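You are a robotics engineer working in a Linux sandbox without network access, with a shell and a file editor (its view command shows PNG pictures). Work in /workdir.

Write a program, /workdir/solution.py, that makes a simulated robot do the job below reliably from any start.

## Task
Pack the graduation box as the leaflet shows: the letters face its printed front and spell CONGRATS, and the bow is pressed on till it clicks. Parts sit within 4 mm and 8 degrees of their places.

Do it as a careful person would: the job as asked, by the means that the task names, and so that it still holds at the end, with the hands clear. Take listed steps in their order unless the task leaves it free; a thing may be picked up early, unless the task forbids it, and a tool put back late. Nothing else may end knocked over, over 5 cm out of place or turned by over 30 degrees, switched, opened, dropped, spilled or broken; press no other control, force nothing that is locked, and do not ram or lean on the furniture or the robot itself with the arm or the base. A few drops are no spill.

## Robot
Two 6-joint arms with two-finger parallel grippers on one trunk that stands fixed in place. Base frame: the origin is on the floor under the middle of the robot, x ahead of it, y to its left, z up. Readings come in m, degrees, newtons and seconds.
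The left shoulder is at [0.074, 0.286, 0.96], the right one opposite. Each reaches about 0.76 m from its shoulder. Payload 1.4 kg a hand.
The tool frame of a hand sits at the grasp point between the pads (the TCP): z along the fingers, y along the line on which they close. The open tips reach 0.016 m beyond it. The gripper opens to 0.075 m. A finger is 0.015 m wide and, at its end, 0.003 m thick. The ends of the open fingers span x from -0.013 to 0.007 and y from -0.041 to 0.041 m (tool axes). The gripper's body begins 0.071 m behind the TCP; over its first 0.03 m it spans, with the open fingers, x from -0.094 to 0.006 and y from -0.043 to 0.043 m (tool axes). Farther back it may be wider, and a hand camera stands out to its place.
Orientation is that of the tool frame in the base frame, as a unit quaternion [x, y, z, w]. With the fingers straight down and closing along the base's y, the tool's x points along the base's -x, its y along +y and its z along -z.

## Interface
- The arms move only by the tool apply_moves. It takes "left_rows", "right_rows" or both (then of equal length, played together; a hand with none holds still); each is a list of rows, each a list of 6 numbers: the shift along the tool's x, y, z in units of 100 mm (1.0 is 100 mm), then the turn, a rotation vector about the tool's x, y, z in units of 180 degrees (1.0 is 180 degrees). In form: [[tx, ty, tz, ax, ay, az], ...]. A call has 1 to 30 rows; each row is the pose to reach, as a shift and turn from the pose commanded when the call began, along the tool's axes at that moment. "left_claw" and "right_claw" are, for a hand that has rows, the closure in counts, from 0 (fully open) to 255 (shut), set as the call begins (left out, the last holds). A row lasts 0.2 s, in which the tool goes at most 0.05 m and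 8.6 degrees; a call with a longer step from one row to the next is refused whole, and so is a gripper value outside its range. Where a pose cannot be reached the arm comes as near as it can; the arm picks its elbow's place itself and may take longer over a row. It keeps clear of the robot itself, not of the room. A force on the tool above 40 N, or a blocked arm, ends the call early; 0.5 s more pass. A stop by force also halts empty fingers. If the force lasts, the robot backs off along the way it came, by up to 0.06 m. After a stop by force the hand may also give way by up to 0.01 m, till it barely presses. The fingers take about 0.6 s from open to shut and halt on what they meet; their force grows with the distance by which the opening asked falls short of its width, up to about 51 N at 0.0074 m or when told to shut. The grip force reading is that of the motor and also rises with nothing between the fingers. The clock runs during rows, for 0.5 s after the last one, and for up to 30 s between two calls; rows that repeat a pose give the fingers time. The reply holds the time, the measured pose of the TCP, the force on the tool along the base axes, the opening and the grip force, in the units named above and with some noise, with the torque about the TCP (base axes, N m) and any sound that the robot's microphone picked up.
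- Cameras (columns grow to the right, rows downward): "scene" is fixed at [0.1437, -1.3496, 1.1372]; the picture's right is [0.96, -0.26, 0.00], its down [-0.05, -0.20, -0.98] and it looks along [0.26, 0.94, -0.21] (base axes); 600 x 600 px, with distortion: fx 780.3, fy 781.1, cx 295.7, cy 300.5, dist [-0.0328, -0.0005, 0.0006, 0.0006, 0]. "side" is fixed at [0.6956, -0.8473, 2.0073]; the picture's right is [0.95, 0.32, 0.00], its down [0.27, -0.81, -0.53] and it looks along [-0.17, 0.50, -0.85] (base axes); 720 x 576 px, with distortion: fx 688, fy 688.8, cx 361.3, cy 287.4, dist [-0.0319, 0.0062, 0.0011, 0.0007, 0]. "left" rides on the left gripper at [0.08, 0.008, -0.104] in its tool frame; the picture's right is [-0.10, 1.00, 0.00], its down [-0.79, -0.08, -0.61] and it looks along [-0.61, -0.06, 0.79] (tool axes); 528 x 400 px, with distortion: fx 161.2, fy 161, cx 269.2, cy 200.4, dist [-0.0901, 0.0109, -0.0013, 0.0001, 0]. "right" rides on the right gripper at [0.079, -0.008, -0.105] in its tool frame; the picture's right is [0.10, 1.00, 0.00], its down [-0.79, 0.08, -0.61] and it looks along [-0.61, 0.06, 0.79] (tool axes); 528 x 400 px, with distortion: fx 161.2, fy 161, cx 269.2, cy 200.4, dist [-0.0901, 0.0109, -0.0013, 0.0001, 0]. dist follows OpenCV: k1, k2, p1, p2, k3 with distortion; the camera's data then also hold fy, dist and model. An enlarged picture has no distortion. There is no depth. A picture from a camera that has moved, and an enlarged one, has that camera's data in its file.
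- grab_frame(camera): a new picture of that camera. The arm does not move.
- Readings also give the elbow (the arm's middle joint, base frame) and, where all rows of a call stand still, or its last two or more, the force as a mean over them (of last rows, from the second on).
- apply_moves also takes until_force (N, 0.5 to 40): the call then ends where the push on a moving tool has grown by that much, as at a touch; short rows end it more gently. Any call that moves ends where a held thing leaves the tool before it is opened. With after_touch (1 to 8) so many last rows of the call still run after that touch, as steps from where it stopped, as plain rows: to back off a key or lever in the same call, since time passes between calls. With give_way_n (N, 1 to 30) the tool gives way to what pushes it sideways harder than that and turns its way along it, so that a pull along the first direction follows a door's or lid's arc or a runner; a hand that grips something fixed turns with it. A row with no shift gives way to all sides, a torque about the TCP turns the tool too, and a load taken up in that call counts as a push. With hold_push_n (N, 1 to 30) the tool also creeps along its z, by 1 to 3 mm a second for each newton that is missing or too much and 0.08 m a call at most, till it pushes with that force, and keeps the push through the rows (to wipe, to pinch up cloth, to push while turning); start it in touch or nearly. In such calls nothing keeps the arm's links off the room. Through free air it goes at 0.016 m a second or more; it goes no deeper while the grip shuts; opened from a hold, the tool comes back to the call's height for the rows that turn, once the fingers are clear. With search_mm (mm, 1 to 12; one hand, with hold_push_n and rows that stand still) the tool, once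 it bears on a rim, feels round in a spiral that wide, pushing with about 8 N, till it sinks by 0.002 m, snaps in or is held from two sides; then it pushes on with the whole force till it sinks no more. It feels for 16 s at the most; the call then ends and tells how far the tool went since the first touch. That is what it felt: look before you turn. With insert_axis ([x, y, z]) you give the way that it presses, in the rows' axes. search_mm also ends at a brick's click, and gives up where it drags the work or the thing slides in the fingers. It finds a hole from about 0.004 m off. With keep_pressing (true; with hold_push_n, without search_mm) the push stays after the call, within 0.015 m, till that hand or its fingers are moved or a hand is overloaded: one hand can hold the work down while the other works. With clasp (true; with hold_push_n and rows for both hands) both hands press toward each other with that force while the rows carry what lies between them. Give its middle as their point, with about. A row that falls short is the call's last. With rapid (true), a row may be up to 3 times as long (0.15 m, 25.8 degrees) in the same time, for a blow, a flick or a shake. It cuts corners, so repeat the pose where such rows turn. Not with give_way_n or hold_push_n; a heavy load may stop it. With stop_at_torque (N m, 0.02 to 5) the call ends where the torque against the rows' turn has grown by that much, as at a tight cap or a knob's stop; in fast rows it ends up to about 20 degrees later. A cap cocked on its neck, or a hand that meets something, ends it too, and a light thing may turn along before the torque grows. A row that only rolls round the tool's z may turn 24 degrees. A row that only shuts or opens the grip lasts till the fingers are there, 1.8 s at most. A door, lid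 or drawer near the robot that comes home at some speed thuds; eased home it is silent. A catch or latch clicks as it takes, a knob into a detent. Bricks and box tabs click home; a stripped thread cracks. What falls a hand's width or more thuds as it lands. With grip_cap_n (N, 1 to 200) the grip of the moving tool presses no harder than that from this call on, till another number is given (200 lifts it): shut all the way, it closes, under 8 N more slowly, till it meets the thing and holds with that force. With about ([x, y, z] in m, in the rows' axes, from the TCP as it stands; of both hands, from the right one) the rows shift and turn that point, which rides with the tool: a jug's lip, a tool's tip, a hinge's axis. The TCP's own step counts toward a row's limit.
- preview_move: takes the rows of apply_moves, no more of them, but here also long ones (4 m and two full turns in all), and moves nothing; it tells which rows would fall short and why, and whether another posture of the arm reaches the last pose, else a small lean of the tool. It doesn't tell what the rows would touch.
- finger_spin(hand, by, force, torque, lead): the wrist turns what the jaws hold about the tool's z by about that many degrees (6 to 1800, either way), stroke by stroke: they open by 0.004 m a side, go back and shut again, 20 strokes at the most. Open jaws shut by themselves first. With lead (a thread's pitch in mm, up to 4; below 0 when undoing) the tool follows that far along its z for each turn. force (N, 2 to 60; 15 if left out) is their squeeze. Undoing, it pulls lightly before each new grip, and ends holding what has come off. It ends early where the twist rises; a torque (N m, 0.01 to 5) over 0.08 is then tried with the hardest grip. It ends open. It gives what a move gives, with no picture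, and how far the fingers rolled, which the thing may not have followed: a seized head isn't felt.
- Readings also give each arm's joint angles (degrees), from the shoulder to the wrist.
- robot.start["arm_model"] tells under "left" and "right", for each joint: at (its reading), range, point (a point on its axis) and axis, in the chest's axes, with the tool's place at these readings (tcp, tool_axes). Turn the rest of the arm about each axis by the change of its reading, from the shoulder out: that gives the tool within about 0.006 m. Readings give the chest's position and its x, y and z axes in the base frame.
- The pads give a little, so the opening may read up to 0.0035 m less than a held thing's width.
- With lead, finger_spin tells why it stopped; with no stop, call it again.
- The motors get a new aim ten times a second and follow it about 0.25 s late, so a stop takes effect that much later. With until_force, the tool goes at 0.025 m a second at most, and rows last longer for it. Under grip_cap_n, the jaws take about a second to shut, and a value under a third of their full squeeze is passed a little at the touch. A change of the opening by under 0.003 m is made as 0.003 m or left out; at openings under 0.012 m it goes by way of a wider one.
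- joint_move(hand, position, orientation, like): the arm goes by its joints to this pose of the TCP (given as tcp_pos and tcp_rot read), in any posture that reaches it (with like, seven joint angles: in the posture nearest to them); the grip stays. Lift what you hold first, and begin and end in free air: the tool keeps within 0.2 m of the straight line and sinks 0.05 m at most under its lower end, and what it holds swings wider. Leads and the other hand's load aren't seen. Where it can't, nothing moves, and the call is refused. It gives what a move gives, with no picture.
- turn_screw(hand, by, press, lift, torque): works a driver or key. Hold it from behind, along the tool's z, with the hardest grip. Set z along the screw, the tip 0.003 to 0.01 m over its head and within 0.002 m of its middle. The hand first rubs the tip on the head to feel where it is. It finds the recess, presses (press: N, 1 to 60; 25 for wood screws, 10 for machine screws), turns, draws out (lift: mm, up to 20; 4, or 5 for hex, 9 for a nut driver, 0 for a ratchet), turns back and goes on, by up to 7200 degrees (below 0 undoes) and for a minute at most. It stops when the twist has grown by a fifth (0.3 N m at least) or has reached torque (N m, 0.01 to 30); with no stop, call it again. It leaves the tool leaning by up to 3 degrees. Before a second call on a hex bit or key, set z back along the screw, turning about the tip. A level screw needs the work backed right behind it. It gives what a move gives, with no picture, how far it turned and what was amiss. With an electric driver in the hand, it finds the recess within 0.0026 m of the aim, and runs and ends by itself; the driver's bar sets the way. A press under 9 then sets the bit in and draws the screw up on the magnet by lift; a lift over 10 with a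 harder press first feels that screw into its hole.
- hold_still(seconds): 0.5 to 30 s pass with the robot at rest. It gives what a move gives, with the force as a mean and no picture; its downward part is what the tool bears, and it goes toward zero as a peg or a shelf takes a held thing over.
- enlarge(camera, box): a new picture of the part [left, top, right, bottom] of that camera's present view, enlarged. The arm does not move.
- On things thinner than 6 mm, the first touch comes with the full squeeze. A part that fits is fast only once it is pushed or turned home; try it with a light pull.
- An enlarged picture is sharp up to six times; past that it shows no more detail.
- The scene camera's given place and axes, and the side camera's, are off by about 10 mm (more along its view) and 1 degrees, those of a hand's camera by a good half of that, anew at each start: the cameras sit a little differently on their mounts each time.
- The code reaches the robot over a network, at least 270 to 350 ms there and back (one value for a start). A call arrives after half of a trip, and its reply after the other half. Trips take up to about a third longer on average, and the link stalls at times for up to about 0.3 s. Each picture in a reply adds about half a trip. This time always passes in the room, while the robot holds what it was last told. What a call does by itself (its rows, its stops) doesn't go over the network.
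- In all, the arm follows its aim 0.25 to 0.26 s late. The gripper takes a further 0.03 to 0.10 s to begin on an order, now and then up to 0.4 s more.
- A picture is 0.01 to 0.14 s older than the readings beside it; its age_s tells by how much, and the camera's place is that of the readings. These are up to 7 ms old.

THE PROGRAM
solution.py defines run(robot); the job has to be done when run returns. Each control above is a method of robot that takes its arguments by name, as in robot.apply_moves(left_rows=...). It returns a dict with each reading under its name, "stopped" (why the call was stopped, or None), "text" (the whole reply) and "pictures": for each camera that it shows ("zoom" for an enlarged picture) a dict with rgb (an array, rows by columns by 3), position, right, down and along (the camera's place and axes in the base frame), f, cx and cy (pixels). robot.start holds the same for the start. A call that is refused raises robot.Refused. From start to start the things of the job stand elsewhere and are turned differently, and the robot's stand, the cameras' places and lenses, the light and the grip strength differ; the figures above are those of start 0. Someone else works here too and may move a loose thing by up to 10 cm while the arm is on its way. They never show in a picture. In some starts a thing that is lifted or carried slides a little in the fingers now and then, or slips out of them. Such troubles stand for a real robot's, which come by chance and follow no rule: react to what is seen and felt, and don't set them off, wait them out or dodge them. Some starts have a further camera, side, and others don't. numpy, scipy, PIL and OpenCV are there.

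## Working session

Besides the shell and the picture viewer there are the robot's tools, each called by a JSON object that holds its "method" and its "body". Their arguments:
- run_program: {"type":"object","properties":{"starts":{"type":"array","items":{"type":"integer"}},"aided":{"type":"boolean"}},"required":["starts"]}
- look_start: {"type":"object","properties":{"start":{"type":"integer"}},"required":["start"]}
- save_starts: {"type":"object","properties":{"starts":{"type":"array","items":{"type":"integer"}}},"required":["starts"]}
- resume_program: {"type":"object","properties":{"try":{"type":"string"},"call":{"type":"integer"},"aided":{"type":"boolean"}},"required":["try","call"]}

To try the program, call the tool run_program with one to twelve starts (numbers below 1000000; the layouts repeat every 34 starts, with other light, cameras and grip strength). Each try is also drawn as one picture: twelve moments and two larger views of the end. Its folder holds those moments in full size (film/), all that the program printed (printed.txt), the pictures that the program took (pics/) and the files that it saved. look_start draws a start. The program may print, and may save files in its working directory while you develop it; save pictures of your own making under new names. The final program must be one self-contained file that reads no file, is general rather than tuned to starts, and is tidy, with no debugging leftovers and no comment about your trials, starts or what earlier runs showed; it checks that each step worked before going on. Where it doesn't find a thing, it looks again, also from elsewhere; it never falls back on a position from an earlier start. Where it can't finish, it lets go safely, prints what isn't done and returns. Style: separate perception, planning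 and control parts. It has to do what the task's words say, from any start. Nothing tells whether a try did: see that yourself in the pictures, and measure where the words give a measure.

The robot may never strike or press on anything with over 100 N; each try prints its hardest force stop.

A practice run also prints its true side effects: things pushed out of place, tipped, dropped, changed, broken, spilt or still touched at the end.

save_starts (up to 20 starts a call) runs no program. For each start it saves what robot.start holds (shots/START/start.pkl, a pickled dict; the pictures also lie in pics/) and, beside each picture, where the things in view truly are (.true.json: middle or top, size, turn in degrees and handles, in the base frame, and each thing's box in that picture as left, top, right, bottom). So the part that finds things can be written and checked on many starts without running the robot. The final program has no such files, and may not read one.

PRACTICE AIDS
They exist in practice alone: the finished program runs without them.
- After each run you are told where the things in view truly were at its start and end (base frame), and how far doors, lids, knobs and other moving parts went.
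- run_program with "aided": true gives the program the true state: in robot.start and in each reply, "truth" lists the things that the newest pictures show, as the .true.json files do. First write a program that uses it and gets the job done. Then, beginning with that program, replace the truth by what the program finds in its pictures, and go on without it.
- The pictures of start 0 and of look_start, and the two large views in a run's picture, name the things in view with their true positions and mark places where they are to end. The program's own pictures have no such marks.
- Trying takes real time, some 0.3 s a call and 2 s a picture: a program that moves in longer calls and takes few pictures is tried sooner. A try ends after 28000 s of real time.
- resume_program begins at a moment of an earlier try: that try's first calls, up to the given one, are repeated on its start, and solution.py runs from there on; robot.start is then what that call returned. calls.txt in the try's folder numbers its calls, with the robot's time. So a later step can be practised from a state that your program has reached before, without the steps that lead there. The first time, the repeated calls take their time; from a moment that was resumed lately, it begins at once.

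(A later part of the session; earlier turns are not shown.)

```bash
cd /workdir; cat src/70_job.py src/90_run.py src/60_control.py
```

```text
# ======================================================================================
# The job
# ======================================================================================

class Job:
    def __init__(self, robot):
        self.robot = robot
        self.scene = self.planner = self.active = self.destination = None
        self.views, self.box_views, self.cakes, self.hands, self.seats = [], [], [], {}, {}
        self.arms = {side: Arm(robot, side) for side in ("left", "right")}
        self.eyes = {side: Eye(robot, arm) for side, arm in self.arms.items()}
        self.calibration = Calibration({side: arm.model for side, arm in self.arms.items()}, self.arms["left"].model.base[2] - 0.22)
        self.to_do = [("finding the box", self.calibrate), ("finding the parts", self.survey), ("the insert", self.line_box),
                      ("the cakes", self.fill_box), ("the letters", self.spell), ("the lid", self.cover), ("the bow", self.adorn)]

    def park(self, arm):
        arm.travel(radial_pose(arm.model, *PARKING), **arm.jaws(FULL_GAP))

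    def calibrate(self):
        """Looks at the box from many sides with each hand, which tells how the arms and their cameras truly stand."""
        for arm in self.arms.values():
            self.park(arm)
        calibration = self.calibration
        for side, arm in self.arms.items():
            eye = self.eyes[side]
            for x, y in FIRST_LOOKS:
                arm.travel(overview_pose(arm.model, origin(calibration.box) + [x, y, 0]))
                if calibration.sight(side, eye.look()):
                    break
            else:
                raise Trouble("the box was not found")
            target, fingers = origin(calibration.box), []
            for index, pose in enumerate(viewing_poses(arm.model, target, target[2], 11)):
                arm.travel(pose, **arm.jaws((FULL_GAP, 0.03, 0.05)[index % 3]))
                view = eye.look_at(carry(calibration.box, rectangle(0.18, 0.12, 0)))
                if calibration.sight(side, view):
                    self.box_views.append(view)
                if index % 2:
                    fingers.append(eye.look(Eye.FINGERS))
            calibration.sight_fingers(side, fingers)
            arm.anchor()
            self.look_about(side)

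    def look_about(self, side, offset=(0, 0)):
        arm, box = self.arms[side], origin(self.calibration.box)
        for x, y in np.add(SURVEY[side], offset):
            spot = np.array([max(box[0] + x, NEAREST), y, box[2]])
            arm.travel(overview_pose(arm.model, spot), **arm.jaws(FULL_GAP))
            self.views.append(self.eyes[side].look_at(spot + circle(0.23, 0)))
        self.park(arm)

    def read_scene(self):
        for view in self.views + self.box_views:
            view.locate()
        box, scale = self.calibration.box, self.calibration.scale
        box = max((box, box @ turn(Z, np.pi)), key=lambda pose: np.median(Box(scale).print_seen(self.box_views, pose) or [0.04]))
        return Scene(self.views, box, scale, self.robot.start["chest position"])

    def survey(self):
        """Finds all parts, looking again from other places as long as one is missing."""
        for offset in SECOND_LOOKS + [None]:
            try:
                self.scene = self.read_scene()
                break
            except Trouble:
                if offset is None:
                    raise
            for side in self.arms:
                self.look_about(side, offset)
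        self.views, self.box_views = [], []
        self.planner = Planner(self.scene, self.calibration.models)
        self.hands = {side: Hand(self.arms[side], self.eyes[side], self.planner) for side in self.arms}

    def hand(self, side):
        """That hand, once the other has made room."""
        if self.active not in (None, side):
            self.hands[self.active].park()
        self.active = side
        return self.hands[side]

    def seat(self, base, x, y, z, depth):
        unit = base.shape.unit
        return Seat(base, np.array([x, y, z]) * unit, depth * unit, self.scene.box, np.eye(4))

    def persist(self, step, *arguments):
        """Repeats a step till it says that it is done, looking again for whatever it has lost."""
        troubles = []
        for thing in self.scene.things:
            thing.false_alarms = 0
        for _ in range(14):
            try:
                while troubles:
                    self.mend(troubles.pop())
                self.unload()
                if step(*arguments):
                    return
            except (Lost, Stopped) as trouble:
                troubles.append(trouble)
        raise Trouble("a step kept failing")

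    def mend(self, trouble):
        if isinstance(trouble, Stopped):
            self.hands[self.active].recover()
            return
        thing, free = trouble.thing, [side for side, hand in self.hands.items() if not hand.load]
        note("lost", thing, None, None)
        hand = self.hand(min(free, key=lambda side: length(self.arms[side].model.base - thing.middle)))
        landmark, before = self.scene.landmark(thing), thing.pose
        hand.search(landmark)
        has_stayed = landmark is not thing and apart(thing.pose, before) < 8 * MM
        if has_stayed and thing.shape.patch and not (thing in self.scene.cakes and hand.sees(thing)):
            thing.base = None
            hand.search(thing)
            if thing in self.seats and self.seats[thing].holds(thing):
                thing.base = self.seats[thing].base
        thing.false_alarms += isinstance(trouble, Unseen) and apart(thing.pose, before) < 8 * MM

    def transfer(self, thing, move):
        if not np.isfinite(move.cost):
            raise OutOfReach(thing)
        hand, self.destination = self.hand(move.side), move.seat
        note("move", thing, move, None)
        hand.take(thing, move.grasp)
        hand.rise()
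        self.unload()

    def unload(self):
        """Puts what is held into its seat or, failing that, anywhere from where it can be taken anew."""
        for side, hand in self.hands.items():
            if hand.load and not self.hand(side).put(self.destination):
                if not any(hand.put(seat) for seat in self.planner.refuges(side, hand.load, hand.hold)):
                    hand.put_back()

    def bring(self, thing, seat):
        """One move towards having the thing in its seat. Returns whether it is there."""
        if seat.holds(thing):
            return True
        move = self.planner.next_move(thing, seat)
        if move.cost > AWKWARD and not self.scene.lid.base and not self.draw_box():
            return False
        if move.cost > AWKWARD and thing is self.scene.insert:
            side, path, end = self.planner.tow(thing, seat)
            self.hand(side).tow(thing, path, end)
        elif np.isinf(move.cost) and thing.shape.patch:
            self.transfer(*self.planner.freeing(thing))
        else:
            self.transfer(thing, move)
        note("result", thing, seat, None)
        return seat.holds(thing)

    def draw_box(self):
        """One move towards having the box where it is best packed. Returns whether it is there."""
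        box = self.scene.box
        for goal in self.planner.packing_places()[:12]:
            obstacles = self.planner.in_the_way(box, goal)
            if not all(np.isfinite(self.planner.taking(thing, thing.pose)).any() for thing in obstacles):
                continue
            for thing in obstacles:
                self.transfer(thing, self.planner.clearing(thing, goal))
            move = self.planner.drag(box, goal)
            note("move", box, move, None)
            if np.isfinite(move.cost):
                self.hand(move.side).drag(box, move.grasp, inverse(box.pose) @ goal)
                return False
        return True

    def place(self, thing, seat):
        self.persist(self.bring, thing, seat)
        self.seats[thing], thing.base = seat, seat.base
        self.restore()

    def restore(self):
        """Puts back whatever has come out of its seat."""
        for thing, seat in self.seats.items():
            if thing.base is not seat.base:
                self.place(thing, seat)

    def try_placing(self, thing, seat):
        with contextlib.suppress(OutOfReach):
            self.place(thing, seat)
        return thing in self.seats

    def crooked_letters(self):
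        """Looks over the filled box. Returns the picks that stand badly, each with its place."""
        box, hand, crooked = self.scene.box, self.hands[self.active], []
        hand.look_over(origin(box.pose), 0.28)
        hand.locate(box, 14 * MM)
        for (x, y), cake, pick in zip(SLOTS, self.cakes, self.scene.picks):
            view = hand.look_at(cake, pick)
            hand.locate(cake, 6 * MM, view, rise=0.1 * MM)
            hand.locate(pick, 5 * MM, view, rise=0.1 * MM)
            place = self.seat(box, x, y, Box.FLOOR + Cake.HOLE_FLOOR, 0).pose
            middle = origin(cake.pose) + (origin(pick.pose) - origin(cake.pose)) * Pick.HALF_WAY
            note("stand", pick, place, middle)
            if length((middle - origin(place))[:2]) > 3 * MM or abs(wrap(heading(pick.pose) - heading(place), np.pi)) > 4 * DEG:
                crooked.append((pick, place))
        return crooked

    def straighten_letters(self):
        self.restore()
        for _ in range(2):
            crooked = self.crooked_letters()
            for pick, place in crooked:
                goal = alike(upright(*origin(place)[:2], pick.pose[2, 3], heading(place)), pick.pose)
                move = self.planner.drag(pick, goal)
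                note("move", pick, move, None)
                if np.isfinite(move.cost):
                    self.hand(move.side).drag(pick, move.grasp, inverse(pick.pose) @ goal)
            if not crooked:
                break
        return True

    @property
    def clicked(self):
        return any(arm.clicked for arm in self.arms.values())

    def fasten(self, bow, seat):
        """One move towards having the bow clicked home. Returns whether it is."""
        if self.bring(bow, seat) and not self.clicked:
            side, target = self.planner.pressing(bow)
            self.hand(side).press(bow, target)
        return self.clicked

    def line_box(self):
        box = self.scene.box
        self.persist(self.draw_box)
        self.place(self.scene.insert, self.seat(box, 0, 0, Box.FLOOR, 20))
        box.shape.fill()

    def fill_box(self):
        while len(self.cakes) < len(SLOTS):
            slot = len(self.cakes)
            seat = self.seat(self.scene.box, *SLOTS[slot], Box.FLOOR, 13)
            choice = [cake for cake in self.scene.cakes if cake.name.startswith(FLAVOURS[slot]) and cake not in self.cakes]
            cake = min(choice, key=lambda cake: 0 if seat.holds(cake) else self.planner.transfer(cake, seat).cost)
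            self.place(cake, seat)
            self.cakes.append(cake)

    def spell(self):
        self.persist(self.draw_box)
        seats = {pick: self.seat(cake, 0, 0, Cake.HOLE_FLOOR, Cake.HOLE_DEPTH) for pick, cake in zip(self.scene.picks, self.cakes)}
        hemmed_in = []
        for row in (self.scene.picks[:4], self.scene.picks[4:]):
            # The hardest first, while other cakes are still free to hand it over in.
            for pick in sorted(row, key=lambda pick: -self.planner.transfer(pick, seats[pick]).cost):
                hemmed_in = [other for other in [pick] + hemmed_in if not self.try_placing(other, seats[other])]
        for pick in hemmed_in:
            self.place(pick, seats[pick])
        self.persist(self.straighten_letters)

    def cover(self):
        self.scene.box.shape.veil()
        self.place(self.scene.lid, self.seat(self.scene.box, 0, 0, Box.LEDGE, 20))

    def adorn(self):
        self.persist(self.fasten, self.scene.bow, self.seat(self.scene.lid, 0, 0, Lid.TOP + 2, 14))

    def pack(self):
        while self.to_do:
            self.to_do[0][1]()
            self.to_do.pop(0)

    def stand_clear(self):
        """Puts down whatever is still held and takes the hands away."""
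        for side, hand in self.hands.items():
            if hand.load:
                self.hand(side).put_back()
        if self.active:
            self.hands[self.active].park()


def run(robot):
    job = Job(robot)
    for part in (job.pack, job.stand_clear):
        try:
            part()
        except (Trouble, robot.Refused) as trouble:
            print(f"Stopped, because {trouble}.")
    print("Not done: " + ", ".join(name for name, _ in job.to_do) + "." if job.to_do else "The box is packed.")


# ======================================================================================
# Control
# ======================================================================================

class Friction:
    """How far a joint's command has to run ahead of the joint, refined from every free move."""

    def __init__(self):
        self.learned = np.zeros((2, 6))
        self.count = np.zeros((2, 6))

    @staticmethod
    def lag(joints, direction):
        band = np.array([0.3, 0.45 + 0.12 * abs(gravity_load(joints)[0]), 1.1, 1.3, 1.05, 1.05]) * DEG
        return np.array([0, -0.3, -0.3, 0, 0, 0]) * DEG + direction * band

    def lead(self, joints, direction):
        back, forth = self.learned
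        return self.lag(joints, direction) + (forth + back) / 2 + direction * (forth - back) / 2

    def learn(self, direction, miss):
        for joint in np.flatnonzero(direction):
            index = (int(direction[joint] > 0), joint)
            self.count[index] += 1
            self.learned[index] += np.clip(miss[joint], -DEG, DEG) * max(1 / (self.count[index] + 1), 0.15)


class Arm:
    """Moves one arm along paths of joint angles and works its gripper."""

    EASING = np.array([0, 0.6, 0.7, 0.6, 0, 0])
    STIFFNESS = np.array([80, 80, 80, 10, 10, 10])

    def __init__(self, robot, side):
        self.robot, self.side = robot, side
        self.model = Kinematics(side, robot.start["chest position"])
        self.friction, self.sounds = Friction(), ""
        self.note(robot.start)
        self.command, self.weight = self.motors.copy(), 0.0
        self.lag, self.miss, self.trim = np.zeros((3, 6))

    def note(self, reply):
        self.reply = reply
        self.reading = shift(*reply[self.side + "_tcp_pos"])
        self.reading[:3, :3] = Rotation.from_quat(reply[self.side + "_tcp_rot"]).as_matrix()
        self.motors = self.model.backward(self.reading)
        self.gap = reply[self.side + "_finger_gap"]
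        self.sounds += str(reply.get("heard") or "")

    @property
    def clicked(self):
        """Whether a click was heard since the last grip."""
        return "snap" in self.sounds or "click" in self.sounds

    @property
    def joints(self):
        return self.motors + self.model.play(self.lag)

    @property
    def pose(self):
        return self.model.hand(self.joints)

    def strides(self, first, second, metres, angle):
        """How many steps of that size lie between two sets of joint angles."""
        poses = self.model.forward(np.linspace(first, second, 9))
        steps = unscrew(inverse(poses[:-1]) @ poses[1:])
        return 8 * max(length(steps[:, :3]).max() / metres, length(steps[:, 3:]).max() / angle)

    def send(self, commands, **options):
        """Plays joint commands as rows. Returns why the robot stopped early, if it did."""
        rows = [self.command]
        for command in np.clip(commands, JOINT_LOW - 2 * DEG, JOINT_HIGH + 2 * DEG):
            count = int(self.strides(rows[-1], command, 0.046, 8 * DEG)) + 1
            rows += list(np.linspace(rows[-1], command, count + 1)[1:])
        for start in range(1, len(rows), 30):
            chunk = np.array(rows[start:start + 30])
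            steps = unscrew(inverse(self.model.forward(self.command)) @ self.model.forward(chunk))
            options[self.side + "_rows"] = (steps / ([0.1] * 3 + [np.pi] * 3)).tolist()
            self.note(self.robot.apply_moves(**options))
            short = next((key for key in self.reply if "out of reach" in key), None)
            if self.reply["stopped"] or short:
                self.lag = self.friction.lag(self.motors, 0)
                self.command, self.weight = self.motors + self.lag, max(self.weight, 0.0)
                if short:
                    self.anchor()
                return self.reply["stopped"] or short
            self.command = chunk[-1]
        return None

    def anchor(self):
        """States the present command outright: rows are relative, and a stop of either arm resets the commands."""
        self.trim = np.zeros(6)
        pose = self.model.forward(self.command)
        try:
            self.note(self.robot.joint_move(hand=self.side, position=origin(pose).tolist(),
                                            orientation=Rotation.from_matrix(pose[:3, :3]).as_quat().tolist(),
                                            like=np.insert(self.command / DEG, 2, 0).tolist()))
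        except self.robot.Refused:
            pass

    def follow(self, path, free=True, **options):
        """Drives the joints through the path, each command leading its joint by the friction."""
        easing = self.EASING * (self.friction.lag(self.joints, 0) - self.lag)
        commands, previous = [], self.joints
        direction, run = np.zeros(6), np.zeros(6)
        for joints in path:
            step = joints - previous
            moving = np.abs(step) > 1e-5
            run = np.where(moving & (np.sign(step) != direction), 0, run) + np.abs(step)
            direction = np.where(moving, np.sign(step), direction)
            lag = np.where(direction, self.friction.lag(joints, direction), self.lag + easing)
            leading = joints - self.model.play(lag) + self.friction.lead(joints, direction) + self.trim
            if self.weight:
                leading -= self.weight * self.sag(joints)
            commands.append(np.where(direction, leading, self.command + easing))
            previous = joints
        self.lag = lag
        stopped = self.send(commands + commands[-1:], **options)
        if free and not stopped:
            self.miss = path[-1] - self.joints
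            self.friction.learn(direction * (run > 1.5 * DEG), self.miss)
        return stopped

    def aim_off(self):
        """Allows for the last free move's miss, till the arm travels on."""
        self.trim = np.clip(self.trim + 0.7 * self.miss, -2 * DEG, 2 * DEG)

    def paced(self, waypoints, stride):
        """Rows from here through the joint angles that start and end gently."""
        waypoints = np.r_[[self.joints], np.clip(bent(np.array(waypoints), JOINT_LOW[2]), JOINT_LOW - 2 * DEG, JOINT_HIGH + 2 * DEG)]
        ends = np.cumsum([0] + [self.strides(a, b, stride, 6 * DEG) for a, b in zip(waypoints, waypoints[1:])])
        share = np.linspace(0, 1, int(1.4 * ends[-1]) + 3)[1:]
        share -= 0.7 * np.sin(2 * np.pi * share) / (2 * np.pi)
        return np.array([np.interp(share * ends[-1], ends, angles) for angles in waypoints.T]).T

    def travel(self, pose, stride=0.035, **options):
        return self.follow(self.paced([self.model.joints(pose)], stride), **options)

    def glide(self, poses, stride, **options):
        """Follows the poses, of which the first is about the present one."""
        joints = self.model.joints(poses)
        joints += (self.joints - joints[0]) * np.linspace(1, 0, len(joints))[:, None]
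        return self.follow(self.paced(joints[1:], stride), **options)

    def rest(self):
        """Takes the lead off the joints, which would otherwise creep on."""
        self.follow([self.joints], free=False)

    def sag(self, joints):
        """How far each joint gives way to one newton of weight at the fingertips."""
        return -self.model.jacobian(joints, TIP)[2] / self.STIFFNESS

    def bear(self, weight, rows=1):
        """Sets the commands against a weight in the hand. A negative one makes it press straight down."""
        last = self.command - (weight - self.weight) * self.sag(self.joints)
        self.weight = weight
        return self.send(list(np.linspace(self.command, last, rows + 1)[1:]) + [last] * 2)

    def jaws(self, gap):
        return {self.side + "_claw": int(np.clip(round(255 * (1 - gap / FULL_GAP)), 0, 255))}

    def open_to(self, gap):
        self.send([self.command] * 2, **self.jaws(gap))

    def grip(self, force, gap=0.0):
        self.sounds = ""
        self.send([self.command] * 2, grip_cap_n=force, **self.jaws(gap))

    def feels_load(self):
        """Whether the fingers press on something; a light touch shows only in the mean of several readings."""
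        return np.mean([self.robot.hold_still(seconds=0.5)[self.side + "_gripper_force"] for _ in range(4)]) > 0.3
```

```bash
cd /workdir; cat src/45_survey.py; cat dev/wrap.py; cat dev/x7.py; cat build.sh
```

```text
# ======================================================================================
# Perception: what stands where
# ======================================================================================

@dataclass(eq=False)
class Thing:
    name: str
    shape: Shape
    pose: np.ndarray
    base: "Thing" = None
    is_askew: bool = False

    def __post_init__(self):
        self.level, self.trail, self.false_alarms = self.pose[2, 3], [], 0

    @property
    def middle(self):
        return carry(self.pose, [0, 0, self.shape.height / 2])

    @property
    def bottom(self):
        """The lowest thing of the stack that it belongs to."""
        return self.base.bottom if self.base else self

    def hides(self, camera, points):
        return self.shape.hides(carry(inverse(self.pose), camera), carry(inverse(self.pose), points))

    def distance(self, points):
        """From each point to the thing; negative inside it and under it."""
        x, y, z = np.moveaxis(carry(inverse(self.pose), points), -1, 0)
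        nearest = np.inf
        for middle_x, middle_y, half_x, half_y, rounding, top in self.shape.columns:
            beside = corner_distance(np.abs(x - middle_x) - half_x, np.abs(y - middle_y) - half_y) - rounding
            nearest = np.minimum(nearest, corner_distance(beside, z - top))
        return nearest

    def beside(self, spots):
        """From each spot of the table to the thing's footprint."""
        return self.distance(np.concatenate([spots[..., :2], np.full(spots.shape[:-1] + (1,), -1.0)], -1))


@dataclass(eq=False)
class RoundThing:
    """A candidate for a cake or the bow: how plainly its icing shows, its colour, and how it fits as either."""

    icing: float
    tint: tuple
    as_cake: np.ndarray
    as_bow: Fit


def corner_distance(first, second):
    return np.hypot(np.maximum(first, 0), np.maximum(second, 0)) + np.minimum(np.maximum(first, second), 0)


def best_views(views, point, radius, count):
    """The views that show the point largest and from the steepest angle."""
    def merit(view):
        ray = origin(view.pose) - point
        return view.focal / length(ray) * (max(ray[2], 0) / length(ray)) ** 1.5

    showing = [view for view in views if view.shows(view.project(point + circle(radius, 0))[0]).all()]
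    return sorted(showing, key=merit, reverse=True)[:count]


def narrowing(reach):
    return np.r_[reach, np.geomspace(reach, MM, 6)]


def colours_at(views, points):
    return np.concatenate([np.zeros((0, 3))] + [sample(view.rgb, view.project(points)[0]) for view in views])


def clear_of(things, margin):
    return lambda spots: np.min([thing.beside(spots) for thing in things], 0) > margin


def table_outline(views, table, things):
    """The convex outline of the plain surface round the things."""
    plain = (plan_map(views, "table", table) > 0.7).astype(np.uint8)
    patches = cv2.connectedComponents(cv2.morphologyEx(plain, cv2.MORPH_OPEN, np.ones((9, 9), np.uint8)))[1].ravel()
    spots = lattice(PLAN_X, PLAN_Y)
    spots = spots[(patches > 0) & np.isin(patches, patches[~clear_of(things, 0.02)(spots)])]
    return spots[hull(spots * 1000)]


class Scene:
    """All parts of the kit. The cakes are listed in no order, the picks in the order of their letters."""

    def __init__(self, views, box, scale, chest):
        self.table, self.scale = box[2, 3], scale
        self.things = []
        self.box = self.add("box", Box(scale), box)
        self.insert = self.find("insert", Insert(scale), views)
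        self.rack = self.find("rack", Rack(scale), views, RackedPicks(scale))
        self.lid = self.find("lid", Lid(scale), views)
        self.leaflet = self.find_leaflet(views)
        self.outline = table_outline(views, self.table, self.things)
        self.cakes, self.bow = self.find_round_things(views)
        self.picks = self.find_picks(views)
        self.add("stand", Stand(), shift(*chest))
        self.box.shape.plan_colour = "not table"

    def add(self, *description):
        self.things.append(Thing(*description))
        return self.things[-1]

    def move(self, thing, pose):
        """Notes a new pose of the thing, and of all that stands on it."""
        for other in self.things:
            if other.base is thing:
                other.level += pose[2, 3] - thing.pose[2, 3]
                self.move(other, pose @ inverse(thing.pose) @ other.pose)
        thing.pose = pose

    def others(self, *things):
        return [thing for thing in self.things if thing not in things]

    def stack(self, bottom):
        return [thing for thing in self.things if thing.bottom is bottom]

    @property
    def loose_things(self):
        """The cakes and the bow, as far as they are on the table."""
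        return [thing for thing in self.cakes + [self.bow] if not thing.base]

    def blockers(self, thing):
        """What may hide a part of the thing."""
        return [other for other in self.others(thing) if other.beside(thing.middle) < thing.shape.radius + 0.1]

    def measure(self, thing, views, reach, rise=2.5 * MM):
        """Fits a thing that stands within reach of where it is thought to be."""
        prior, wobble = upright(*origin(thing.pose)[:2], thing.level, heading(thing.pose)), thing.shape.wobble
        if thing.is_askew:
            prior, wobble, rise = thing.pose, 10 * DEG, reach
        guess = thing.pose if has_fallen(thing.pose) else thing.shape.settle(views, thing.pose, reach)
        spread = [reach, reach, rise, wobble, wobble, 10 * DEG]
        return fit_shape(views, thing.shape, guess, spread, narrowing(reach), self.blockers(thing), prior)

    def accept(self, thing, fit):
        self.move(thing, fit.pose if thing.is_askew else thing.shape.levelled(fit.pose))

    def measure_held(self, thing, view):
        """Fits a thing in the fingers, and tells whether it has slid there, as it has if that fits clearly better."""
        def fit(pose, reach, blockers):
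            found = fit_shape([view], shape, squash @ pose, [reach] * 3 + [reach / 0.04] * 3, narrowing(reach), blockers)
            return replace(found, pose=inverse(squash) @ found.pose)

        def merit(found):
            slip = unscrew(inverse(pad) @ found.pose @ inverse(thing.pose) @ pad)
            evidence = found.evidence - 0.35 * max(found.points - first.points, 0)
            return evidence / max(first.points, 1) - length(slip[:3]) / 0.06 - shape.steadiness * abs(slip[4])

        shape, pad, blockers = thing.shape, view.hand @ shift(*PAD), self.blockers(thing)
        share = min(1, view.gap / (shape.grip.width * shape.unit)) if shape.is_springy else 1
        squash = pad @ np.diag([1, share, 1, 1]) @ inverse(pad)
        first = fit(thing.pose, 2 * MM, blockers)
        if first.support > shape.sure_support:
            return first, False
        slides = lattice([-5, 0, 5], [0, -5, -10], [-10, 10]), lattice([0], [0], [-45, -32, -20, -5, 5, 20, 32, 45])
        x, z, angle = (np.concatenate(slides) * [MM, MM, DEG]).T
        fits = [fit(pose, 4 * MM, blockers) for pose in shift(z=z) @ pad @ shift(x) @ turn(Y, angle) @ inverse(pad) @ thing.pose]
        slid = max(fits + [fit(pose, 2 * MM, []) for pose in shape.swung(thing.pose)], key=merit)
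        return (slid, True) if merit(slid) > merit(first) + 0.025 + 0.3 * (1 - shape.sure_support) else (first, False)

    def find(self, name, shape, views, contents=None):
        score, pose = candidates(views, shape, self.table, 1, clear_of(self.things, 0.04), contents)[0]
        if score < shape.least_score:
            raise Trouble(f"the {name} was not found")
        return self.add(name, shape, pose)

    def landmark(self, thing):
        """The part by which the thing's stack is found best."""
        return self.lid if self.lid.bottom is thing.bottom else thing.bottom

    def move_stack(self, thing, pose):
        self.move(thing.bottom, pose @ inverse(thing.pose) @ thing.bottom.pose)

    def guesses(self, thing, view):
        """Where a lost thing may be."""
        others = [other for other in self.others(thing.bottom) if not other.base and other.pose[2, 3] < self.table + 0.01]
        clear = clear_of(others, -1 if thing.shape.snug and not thing.base else 0.012)
        found = candidates([view], thing.shape, thing.level, 3, lambda spots: clear(spots) & (depth_in(self.outline, spots) > 0))
        return [alike(pose, thing.pose) for score, pose in found if score > 0.2]

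    def confirm(self, thing, pose, view):
        """Whether the thing is at about that pose, which is then noted."""
        last, rim = thing.pose, carry(pose, thing.shape.footprint)
        leans = thing.shape.snug and not thing.base and not clear_of(self.others(thing), 0)(rim).all()
        thing.is_askew, thing.level = leans or lean(pose) > 0, pose[2, 3]
        self.move_stack(thing, pose)
        fit = self.measure(thing, [view], 5 * MM if thing.shape.patch else 14 * MM)
        note("again", thing, [view], fit)
        if fit.points < 30 or fit.trust < 0.6:
            self.move_stack(thing, last)
            return False
        if not thing.shape.patch:
            self.move_stack(thing, thing.shape.levelled(fit.pose))
            self.accept(thing, fit)
        return True

    def may_rest(self, thing, points):
        """Whether a small thing may have come to rest at these points."""
        nearest = np.min([other.distance(points) for other in self.others(thing)], 0)
        rests = (nearest > 0) & (np.minimum(nearest, points[..., 2] - self.table) < thing.shape.height)
        lookalikes = [other for other in self.others(thing) if other.shape.symmetry == thing.shape.symmetry > 2]
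        return rests & (depth_in(self.outline, points[..., :2]) > 0) & clear_of(lookalikes + [self.leaflet], 0.012)(points)

    def recognise(self, thing, views, point):
        """The best fit of a small thing that is at about that point, whichever way up."""
        def fit(pose, reaches):
            return fit_shape(views, shape, pose, [0.015] * 3 + [30 * DEG] * 3, reaches, blockers)

        shape = thing.shape
        blockers = [other for other in self.others(thing) if other.beside(point) < 0.04]
        poses = shift(*point) @ attitudes(shape.spins) @ shift(z=-shape.patch[1] * shape.unit)
        rough = sorted((fit(pose, [8 * MM, 5 * MM, 2.5 * MM]) for pose in poses), key=lambda found: -found.evidence)
        return max((fit(found.pose, np.geomspace(5, 2, 5) * MM) for found in rough[:12]), key=lambda found: found.evidence)

    def at_rest(self, thing, pose):
        """A small thing's pose, put right by what it stands or lies on."""
        shape = thing.shape
        if isinstance(shape, Pick):
            feet = np.r_[origin(self.rack_holes()), [carry(cake.pose, [0, 0, Cake.HOLE_FLOOR * shape.unit]) for cake in self.cakes]]
            standing = upright(*origin(shape.levelled(pose)), np.arctan2(-pose[0, 1], pose[1, 1]))
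            foot = min(feet, key=lambda foot: length(foot - origin(standing)))
            if length((foot - origin(standing)) * [1, 1, 1.5]) < 12 * MM:
                return shift(z=foot[2] - standing[2, 3]) @ standing
        elif lean(pose) < 10 * DEG:
            pose = shape.levelled(pose)
        height = carry(pose, shape.corners)[:, 2].min() - self.table
        return shift(z=-height) @ pose if height < 6 * MM and self.box.beside(origin(pose)) > 0 else pose

    def small_guesses(self, thing, views):
        """Where and how a lost small thing may lie."""
        radius, height = np.array(thing.shape.patch) * thing.shape.unit
        points = patches(views, thing.shape.tint, radius, self.table, lambda points: self.may_rest(thing, points))
        fits = sorted((self.recognise(thing, views, point) for point in points), key=lambda fit: -fit.evidence)
        note("seen", thing, views, fits)
        return [self.at_rest(thing, fit.pose) for fit in fits if fit.support > thing.shape.finding_support and fit.points > 40
                and self.may_rest(thing, carry(fit.pose, [0, 0, height]) + [0, 0, 5 * MM])]

    def rack_holes(self):
        return self.rack.pose @ shift(*Rack.HOLES.T * self.rack.shape.unit, Rack.FLOOR * self.rack.shape.unit)

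    def find_leaflet(self, views):
        def score(poses):
            return shape.pictures(views, poses) * clear_of(self.things, -0.02)(carry(poses, shape.footprint)).all(-1)

        shape, behind = Leaflet(self.scale), upright(*origin(self.box.pose) + [0.25, 0, 0], -np.pi / 2)
        pose = climb(score, behind, 0.18, 0.015, 18 * DEG, 6 * DEG)
        if score(pose) < shape.least_score:
            raise Trouble("the leaflet was not found")
        return self.add("leaflet", shape, pose)

    def round_things(self, views, allowed, count):
        cake, bow, found = Cake(self.scale), Bow(self.scale), []
        for score, pose in candidates(views, cake, self.table, count, allowed):
            best = best_views(views, carry(pose, [0, 0, 0.03]), 0.022, 1)
            if best and score > cake.least_score:
                settled = cake.settle(best, pose)
                icing = cake.icing(best, settled)
                pixels = colours_at(best, carry(settled, cake.spokes(np.pi / 8)))
                crumb = tuple(np.median(pixels[pixels[:, 2] <= np.median(pixels[:, 2])], 0))
                as_bow = fit_shape(best, bow, bow.settle(best, pose), [6 * MM, 6 * MM, 2 * MM, DEG, DEG, 10 * DEG], narrowing(4 * MM))
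                found.append(RoundThing(icing, crumb, settled, as_bow))
        return found

    def find_round_things(self, views):
        def allowed(spots):
            return clear_of(self.things, 0.012)(spots) & (depth_in(self.outline, spots) > 0.01) & (spots[:, 0] < FARTHEST)

        found = sorted(self.round_things(views, allowed, 30), key=lambda entry: -entry.icing)
        golden = max((entry for entry in found if entry.as_bow.support > Bow.finding_support),
                     key=lambda entry: entry.as_bow.support, default=None)
        iced = [entry for entry in found if entry is not golden and entry.icing > Cake.LEAST_ICING][:len(FLAVOURS)]
        if not golden or len(iced) < len(FLAVOURS):
            raise Trouble("a cake or the bow was not found")
        misses = length(np.array([entry.tint for entry in iced])[:, None] - [CRUMBS[flavour] for flavour in FLAVOURS])
        cakes = [self.add(FLAVOURS[j] + " cake", Cake(self.scale, iced[i].tint), iced[i].as_cake)
                 for i, j in zip(*linear_sum_assignment(misses))]
        pose = golden.as_bow.pose
        return cakes, self.add("bow", Bow(self.scale, golden.tint), upright(*origin(pose)[:2], self.table, heading(pose)))

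    def find_picks(self, views):
        poses, unit = self.rack_holes(), self.rack.shape.unit
        disc = lattice(np.arange(-12, 13, 2), np.arange(-6, 7, 2), Pick.MIDDLE + np.arange(0, 15, 2)) * unit
        colours = []
        for pose in poses:
            pixels = colours_at(best_views(views, carry(pose, disc.mean(0)), 0.008, 2), carry(pose, disc))
            if not len(pixels):
                raise Trouble("a letter pick was not found")
            colours.append(np.median(pixels[vivid(pixels) >= np.percentile(vivid(pixels), 85)], 0))
        order = linear_sum_assignment(wrap(LETTER_HUES[:, None] - hue(np.array(colours))) ** 2)[1]
        return [self.add("pick " + letter, Pick(self.scale, tuple(colours[i]), letter), poses[i], self.rack) for letter, i in zip(LETTERS, order)]


# ---------------- development wrapper ----------------
import pickle as _pk, time as _time, copy as _copy
class Spy:
    def __init__(s, robot):
        s._r = robot; s.start = robot.start; s.Refused = robot.Refused; s.n = 0; s.log = []
    def __getattr__(s, name):
        if name.startswith('__'): raise AttributeError(name)
        def call(**kw):
            s.n += 1
            r = getattr(s._r, name)(**kw)
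            e = {k: v for k, v in r.items() if k != 'pictures'}
            if r.get('pictures'): e['cam'] = {k: v for k, v in r['pictures']['zoom'].items() if k != 'rgb'}
            s.log.append((s.n, name, kw, e))
            extra = [l for l in r['text'].split('\n') if not l.startswith(('clock', 'left', 'right', 'chest', 'force stops', 'stops so far'))] if name != 'enlarge' else []
            if r.get('stopped') or extra: print('  [%d] STOPPED %s' % (s.n, [x[:70] for x in extra]))
            if (r.get('stopped') or extra) and 'grip_cap_n' not in kw and any(np.any(v) for k, v in kw.items() if 'rows' in k): _b.print('[%d] %s' % (s.n, str(r['stopped'] or extra).split(': ')[-1][:22]), end='; ')
            return r
        return call
class _P(_pk.Pickler):
    def persistent_id(s, o): return 'robot' if isinstance(o, Spy) else None
    def reducer_override(s, o):
        if isinstance(o, type) and o.__name__ in globals() and globals()[o.__name__] is o and o.__module__ == Spy.__module__:
            return eval, ("__import__('builtins')._G['%s']" % o.__name__,)
        if isinstance(o, View):
            d = dict(o.__dict__); d['rgb'] = None; d['colours'] = {}
            return object.__new__, (View,), d
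        return NotImplemented
import builtins as _b; _b._G = globals()
def dump(o, name):
    with open(name, 'wb') as f: _P(f).dump(o)
def undump(name, robot=None):
    u = type('U', (_pk.Unpickler,), dict(persistent_load=lambda s, p: robot))(open(name, 'rb')); return u.load()
VIEWS = []
_look = Eye.look
def _look2(self, box=Eye.WIDE):
    v = _look(self, box); v.call = self.robot.n; v.side = self.arm.side; v.white = (np.median(self.tints, 0) * self.level).astype(np.float32)
    c = _copy.copy(v); c.rgb = None; c.colours = {}; VIEWS.append(c); return v
Eye.look = _look2
MOVES = []
_follow = Arm.follow
def _follow2(self, path, free=True, **o):
    q0 = self.joints; r = _follow(self, path, free, **o)
    MOVES.append(dict(call=self.robot.n, side=self.side, q0=q0, goal=np.array(path[-1]), q=self.joints, cmd=self.command, free=free, stopped=r)); return r
Arm.follow = _follow2
def finish(spy):
    dump(dict(views=VIEWS, moves=MOVES, log=spy.log), 'log.pkl')
NOTES = []
def _truth(spy, thing):
    col = dict(zip(LETTERS, 'red orange yellow green teal blue purple pink'.split()))
    nm = col[thing.name[-1]] + ' letter' if thing.name.startswith('pick') else thing.name.replace(' cake', ' bite')
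    T = [t for t in spy.log[-1][3].get('truth', []) if nm in t['name']]
    return min(T, key=lambda t: length(np.array(t['centre']) - thing.middle)) if T else None
def describe(thing, mv):
    if not mv.seat or not (thing.is_askew or not mv.seat.base.shape): return ''
    h = thing.pose @ mv.grasp
    return 'lean %d hand %d -> %s lean %d' % (lean(thing.pose) / DEG, np.arctan2(-h[2, 0], -h[2, 2]) / DEG, mv.seat.base.name, lean(mv.seat.pose) / DEG)
def note(kind, thing, a, b):
    spy = _b._SPY; f = lambda v: ' '.join('%5.1f' % x for x in v)
    if isinstance(b, Fit):
        d = unscrew(b.pose @ inverse(thing.pose)); d[:3] = origin(b.pose) - origin(thing.pose)
        t = _truth(spy, thing); e = ''
        if t: e = ' | truth ' + f((carry(b.pose, [0, 0, (t['foot_top_z'][1] - t['foot_top_z'][0]) / 2]) - t['centre']) / MM) + ' yaw %.1f' % (wrap(heading(b.pose) - t['yaw'] * DEG - np.pi / 2, np.pi / 4 if 'cake' in thing.name else np.pi) / DEG)
        NOTES.append(dict(kind=kind, name=thing.name, shape=thing.shape, before=thing.pose.copy(), fit=b, calls=[v.call for v in a], truth=t, blockers=[(o.shape, o.pose.copy()) for o in _b._JOB.scene.others(thing)]))
        print('[%d] %-7s %-10s sup %.2f n %3d d %s | %s%s' % (spy.n, kind, thing.name[:10], b.support, b.points, f(d[:3] / MM), f(d[3:] / DEG), e))
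    elif kind == 'miss': print('[%d] miss    %-10s max %.1f z %s' % (spy.n, thing.name[:10], length(a[:, :2]).max() / MM, f([a[:, 2].min() / MM, a[:, 2].max() / MM]))); NOTES.append(dict(kind=kind, name=thing.name, call=spy.n, miss=a))
    elif kind == 'stand':
        t = _truth(spy, thing); B = _truth(spy, _b._JOB.scene.box); e = ''
        if t and B: e = 'truth ' + f(carry(inverse(upright(*B['centre'], B['yaw'] * DEG)), t['centre'])[:2] / MM - np.array(SLOTS[LETTERS.index(thing.name[-1])]) * max(B['size']) / .280) + ' tilt %d' % t['tilt']
        print('[%d] stand   %-10s %s yaw %.1f %s' % (spy.n, thing.name, f(carry(inverse(a), b)[:2] / MM), wrap(heading(thing.pose) - heading(a), np.pi) / DEG, e))
    elif kind == 'seen': print('[%d] seen    %s' % (spy.n, thing.name), ['%.2f/%d/%d' % (x.support, x.points, lean(x.pose) / DEG) for x in b], (lambda t: t and t['tilt'])(_truth(spy, thing)))
    elif kind == 'lost': print('[%d] LOST %s' % (spy.n, thing.name)); _b.print('[%d] lost %s' % (spy.n, thing.name), end='; ')
    elif kind == 'move': print('==', thing.name, a.side, 'tilt %d cost %.1f' % (round((np.pi - lean(a.grasp)) / DEG), a.cost), describe(thing, a))
    elif kind == 'result':
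        m = inverse(a.pose) @ thing.pose; print('[%d] result  %-10s %s yaw %.1f %s' % (spy.n, thing.name[:10], f(origin(m) / MM), wrap(heading(m), np.pi) / DEG, a.holds(thing))); snapshot(spy, _b._JOB)
    else:
        p = PAD; az = b.model.azimuth(origin(a)); d = turn(Z, -az)[:3, :3] @ (carry(b.pose, p) - carry(a, p)); r = turn(Z, -az)[:3, :3] @ unscrew(b.pose @ inverse(a))[3:]
        NOTES.append(dict(kind=kind, name=thing.name, d=d, r=r, call=spy.n, joints=b.joints, gap=b.gap))
        print('[%d] %-7s %-10s err %s | %s gap %.1f grip %.1f F %s J3 %d' % (spy.n, kind, thing.name[:10], f(d / MM), f(r / DEG), b.gap / MM, b.reply[b.side + '_gripper_force'], f(b.reply[b.side + '_force']), b.joints[2] / DEG))
def finish(spy):
    dump(dict(views=VIEWS, moves=MOVES, log=spy.log, notes=NOTES), 'log.pkl')
_read = Job.read_scene
def _read2(self):
    self.survey_calls = [v.call for v in self.views]; return _read(self)
Job.read_scene = _read2
def snapshot(spy, job):
    job.box_views = []; dump(job, 'job%d.pkl' % spy.n)
_LINES = []
def print(*a):
    _LINES.append(' '.join(map(str, a))); open('out.txt', 'a').write(_LINES[-1] + '\n')
def resume(robot):
    """Continues from a snapshot if this is a resumed try."""
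    spy = _b._SPY = Spy(robot); np.set_printoptions(precision=1, suppress=True, linewidth=170)
    if robot.start['clock'] > 1:
        import io, base64, zlib
        u = type('U', (_pk.Unpickler,), dict(persistent_load=lambda s, p: spy))(io.BytesIO(zlib.decompress(base64.b85decode(SNAP)))); job = u.load(); spy.n = SNAP_N
        for arm in job.arms.values(): arm.note(robot.start); arm.__dict__.setdefault('weight', 0.0)
        _b._JOB = job; job.planner.__dict__.setdefault('dead_ends', [])
        for t in job.scene.things: t.__dict__.setdefault('false_alarms', 0)
        for t in job.seats.values(): t.__dict__.setdefault('attitude', np.eye(4))
        for t in job.scene.things: t.shape.__init__(t.shape.unit / MM, *([t.shape.colour, t.name[-1]] if isinstance(t.shape, Pick) else [getattr(t.shape, 'tint', None)]))
    else:
        job = _b._JOB = Job(spy); job.calibrate(); job.survey(); del job.to_do[:2]; snapshot(spy, job)
    return spy, job
BareRack = Rack
def run(robot):
    import traceback
    try: spy, job = resume(robot); job.pack(); job.stand_clear(); _b.print('DONE')
    except Trouble as e: _b.print('TROUBLE', e)
    except Exception as e: print(traceback.format_exc()); _b.print('CRASH', repr(e)[:100])
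    finally: finish(_b._SPY)
#!/bin/bash
# build.sh [experiment [snapshot.pkl]]: with an experiment file the development wrapper is added
cd /workdir
if [ -n "$1" ]; then cat src/[0-8]*.py dev/wrap.py dev/$1.py > solution.py; else cat src/*.py | grep -Ev '^\s*(if fit: )?note\(' > solution.py; fi
if [ -n "$2" ]; then python3 -c "
import sys,zlib,base64,re
f=sys.argv[1]; print('SNAP_N =',re.findall(r'job(\d+)',f)[0]); print('SNAP =',repr(base64.b85encode(zlib.compress(open(f,'rb').read())).decode()))" $2 >> solution.py; fi
python3 -m py_compile solution.py
```

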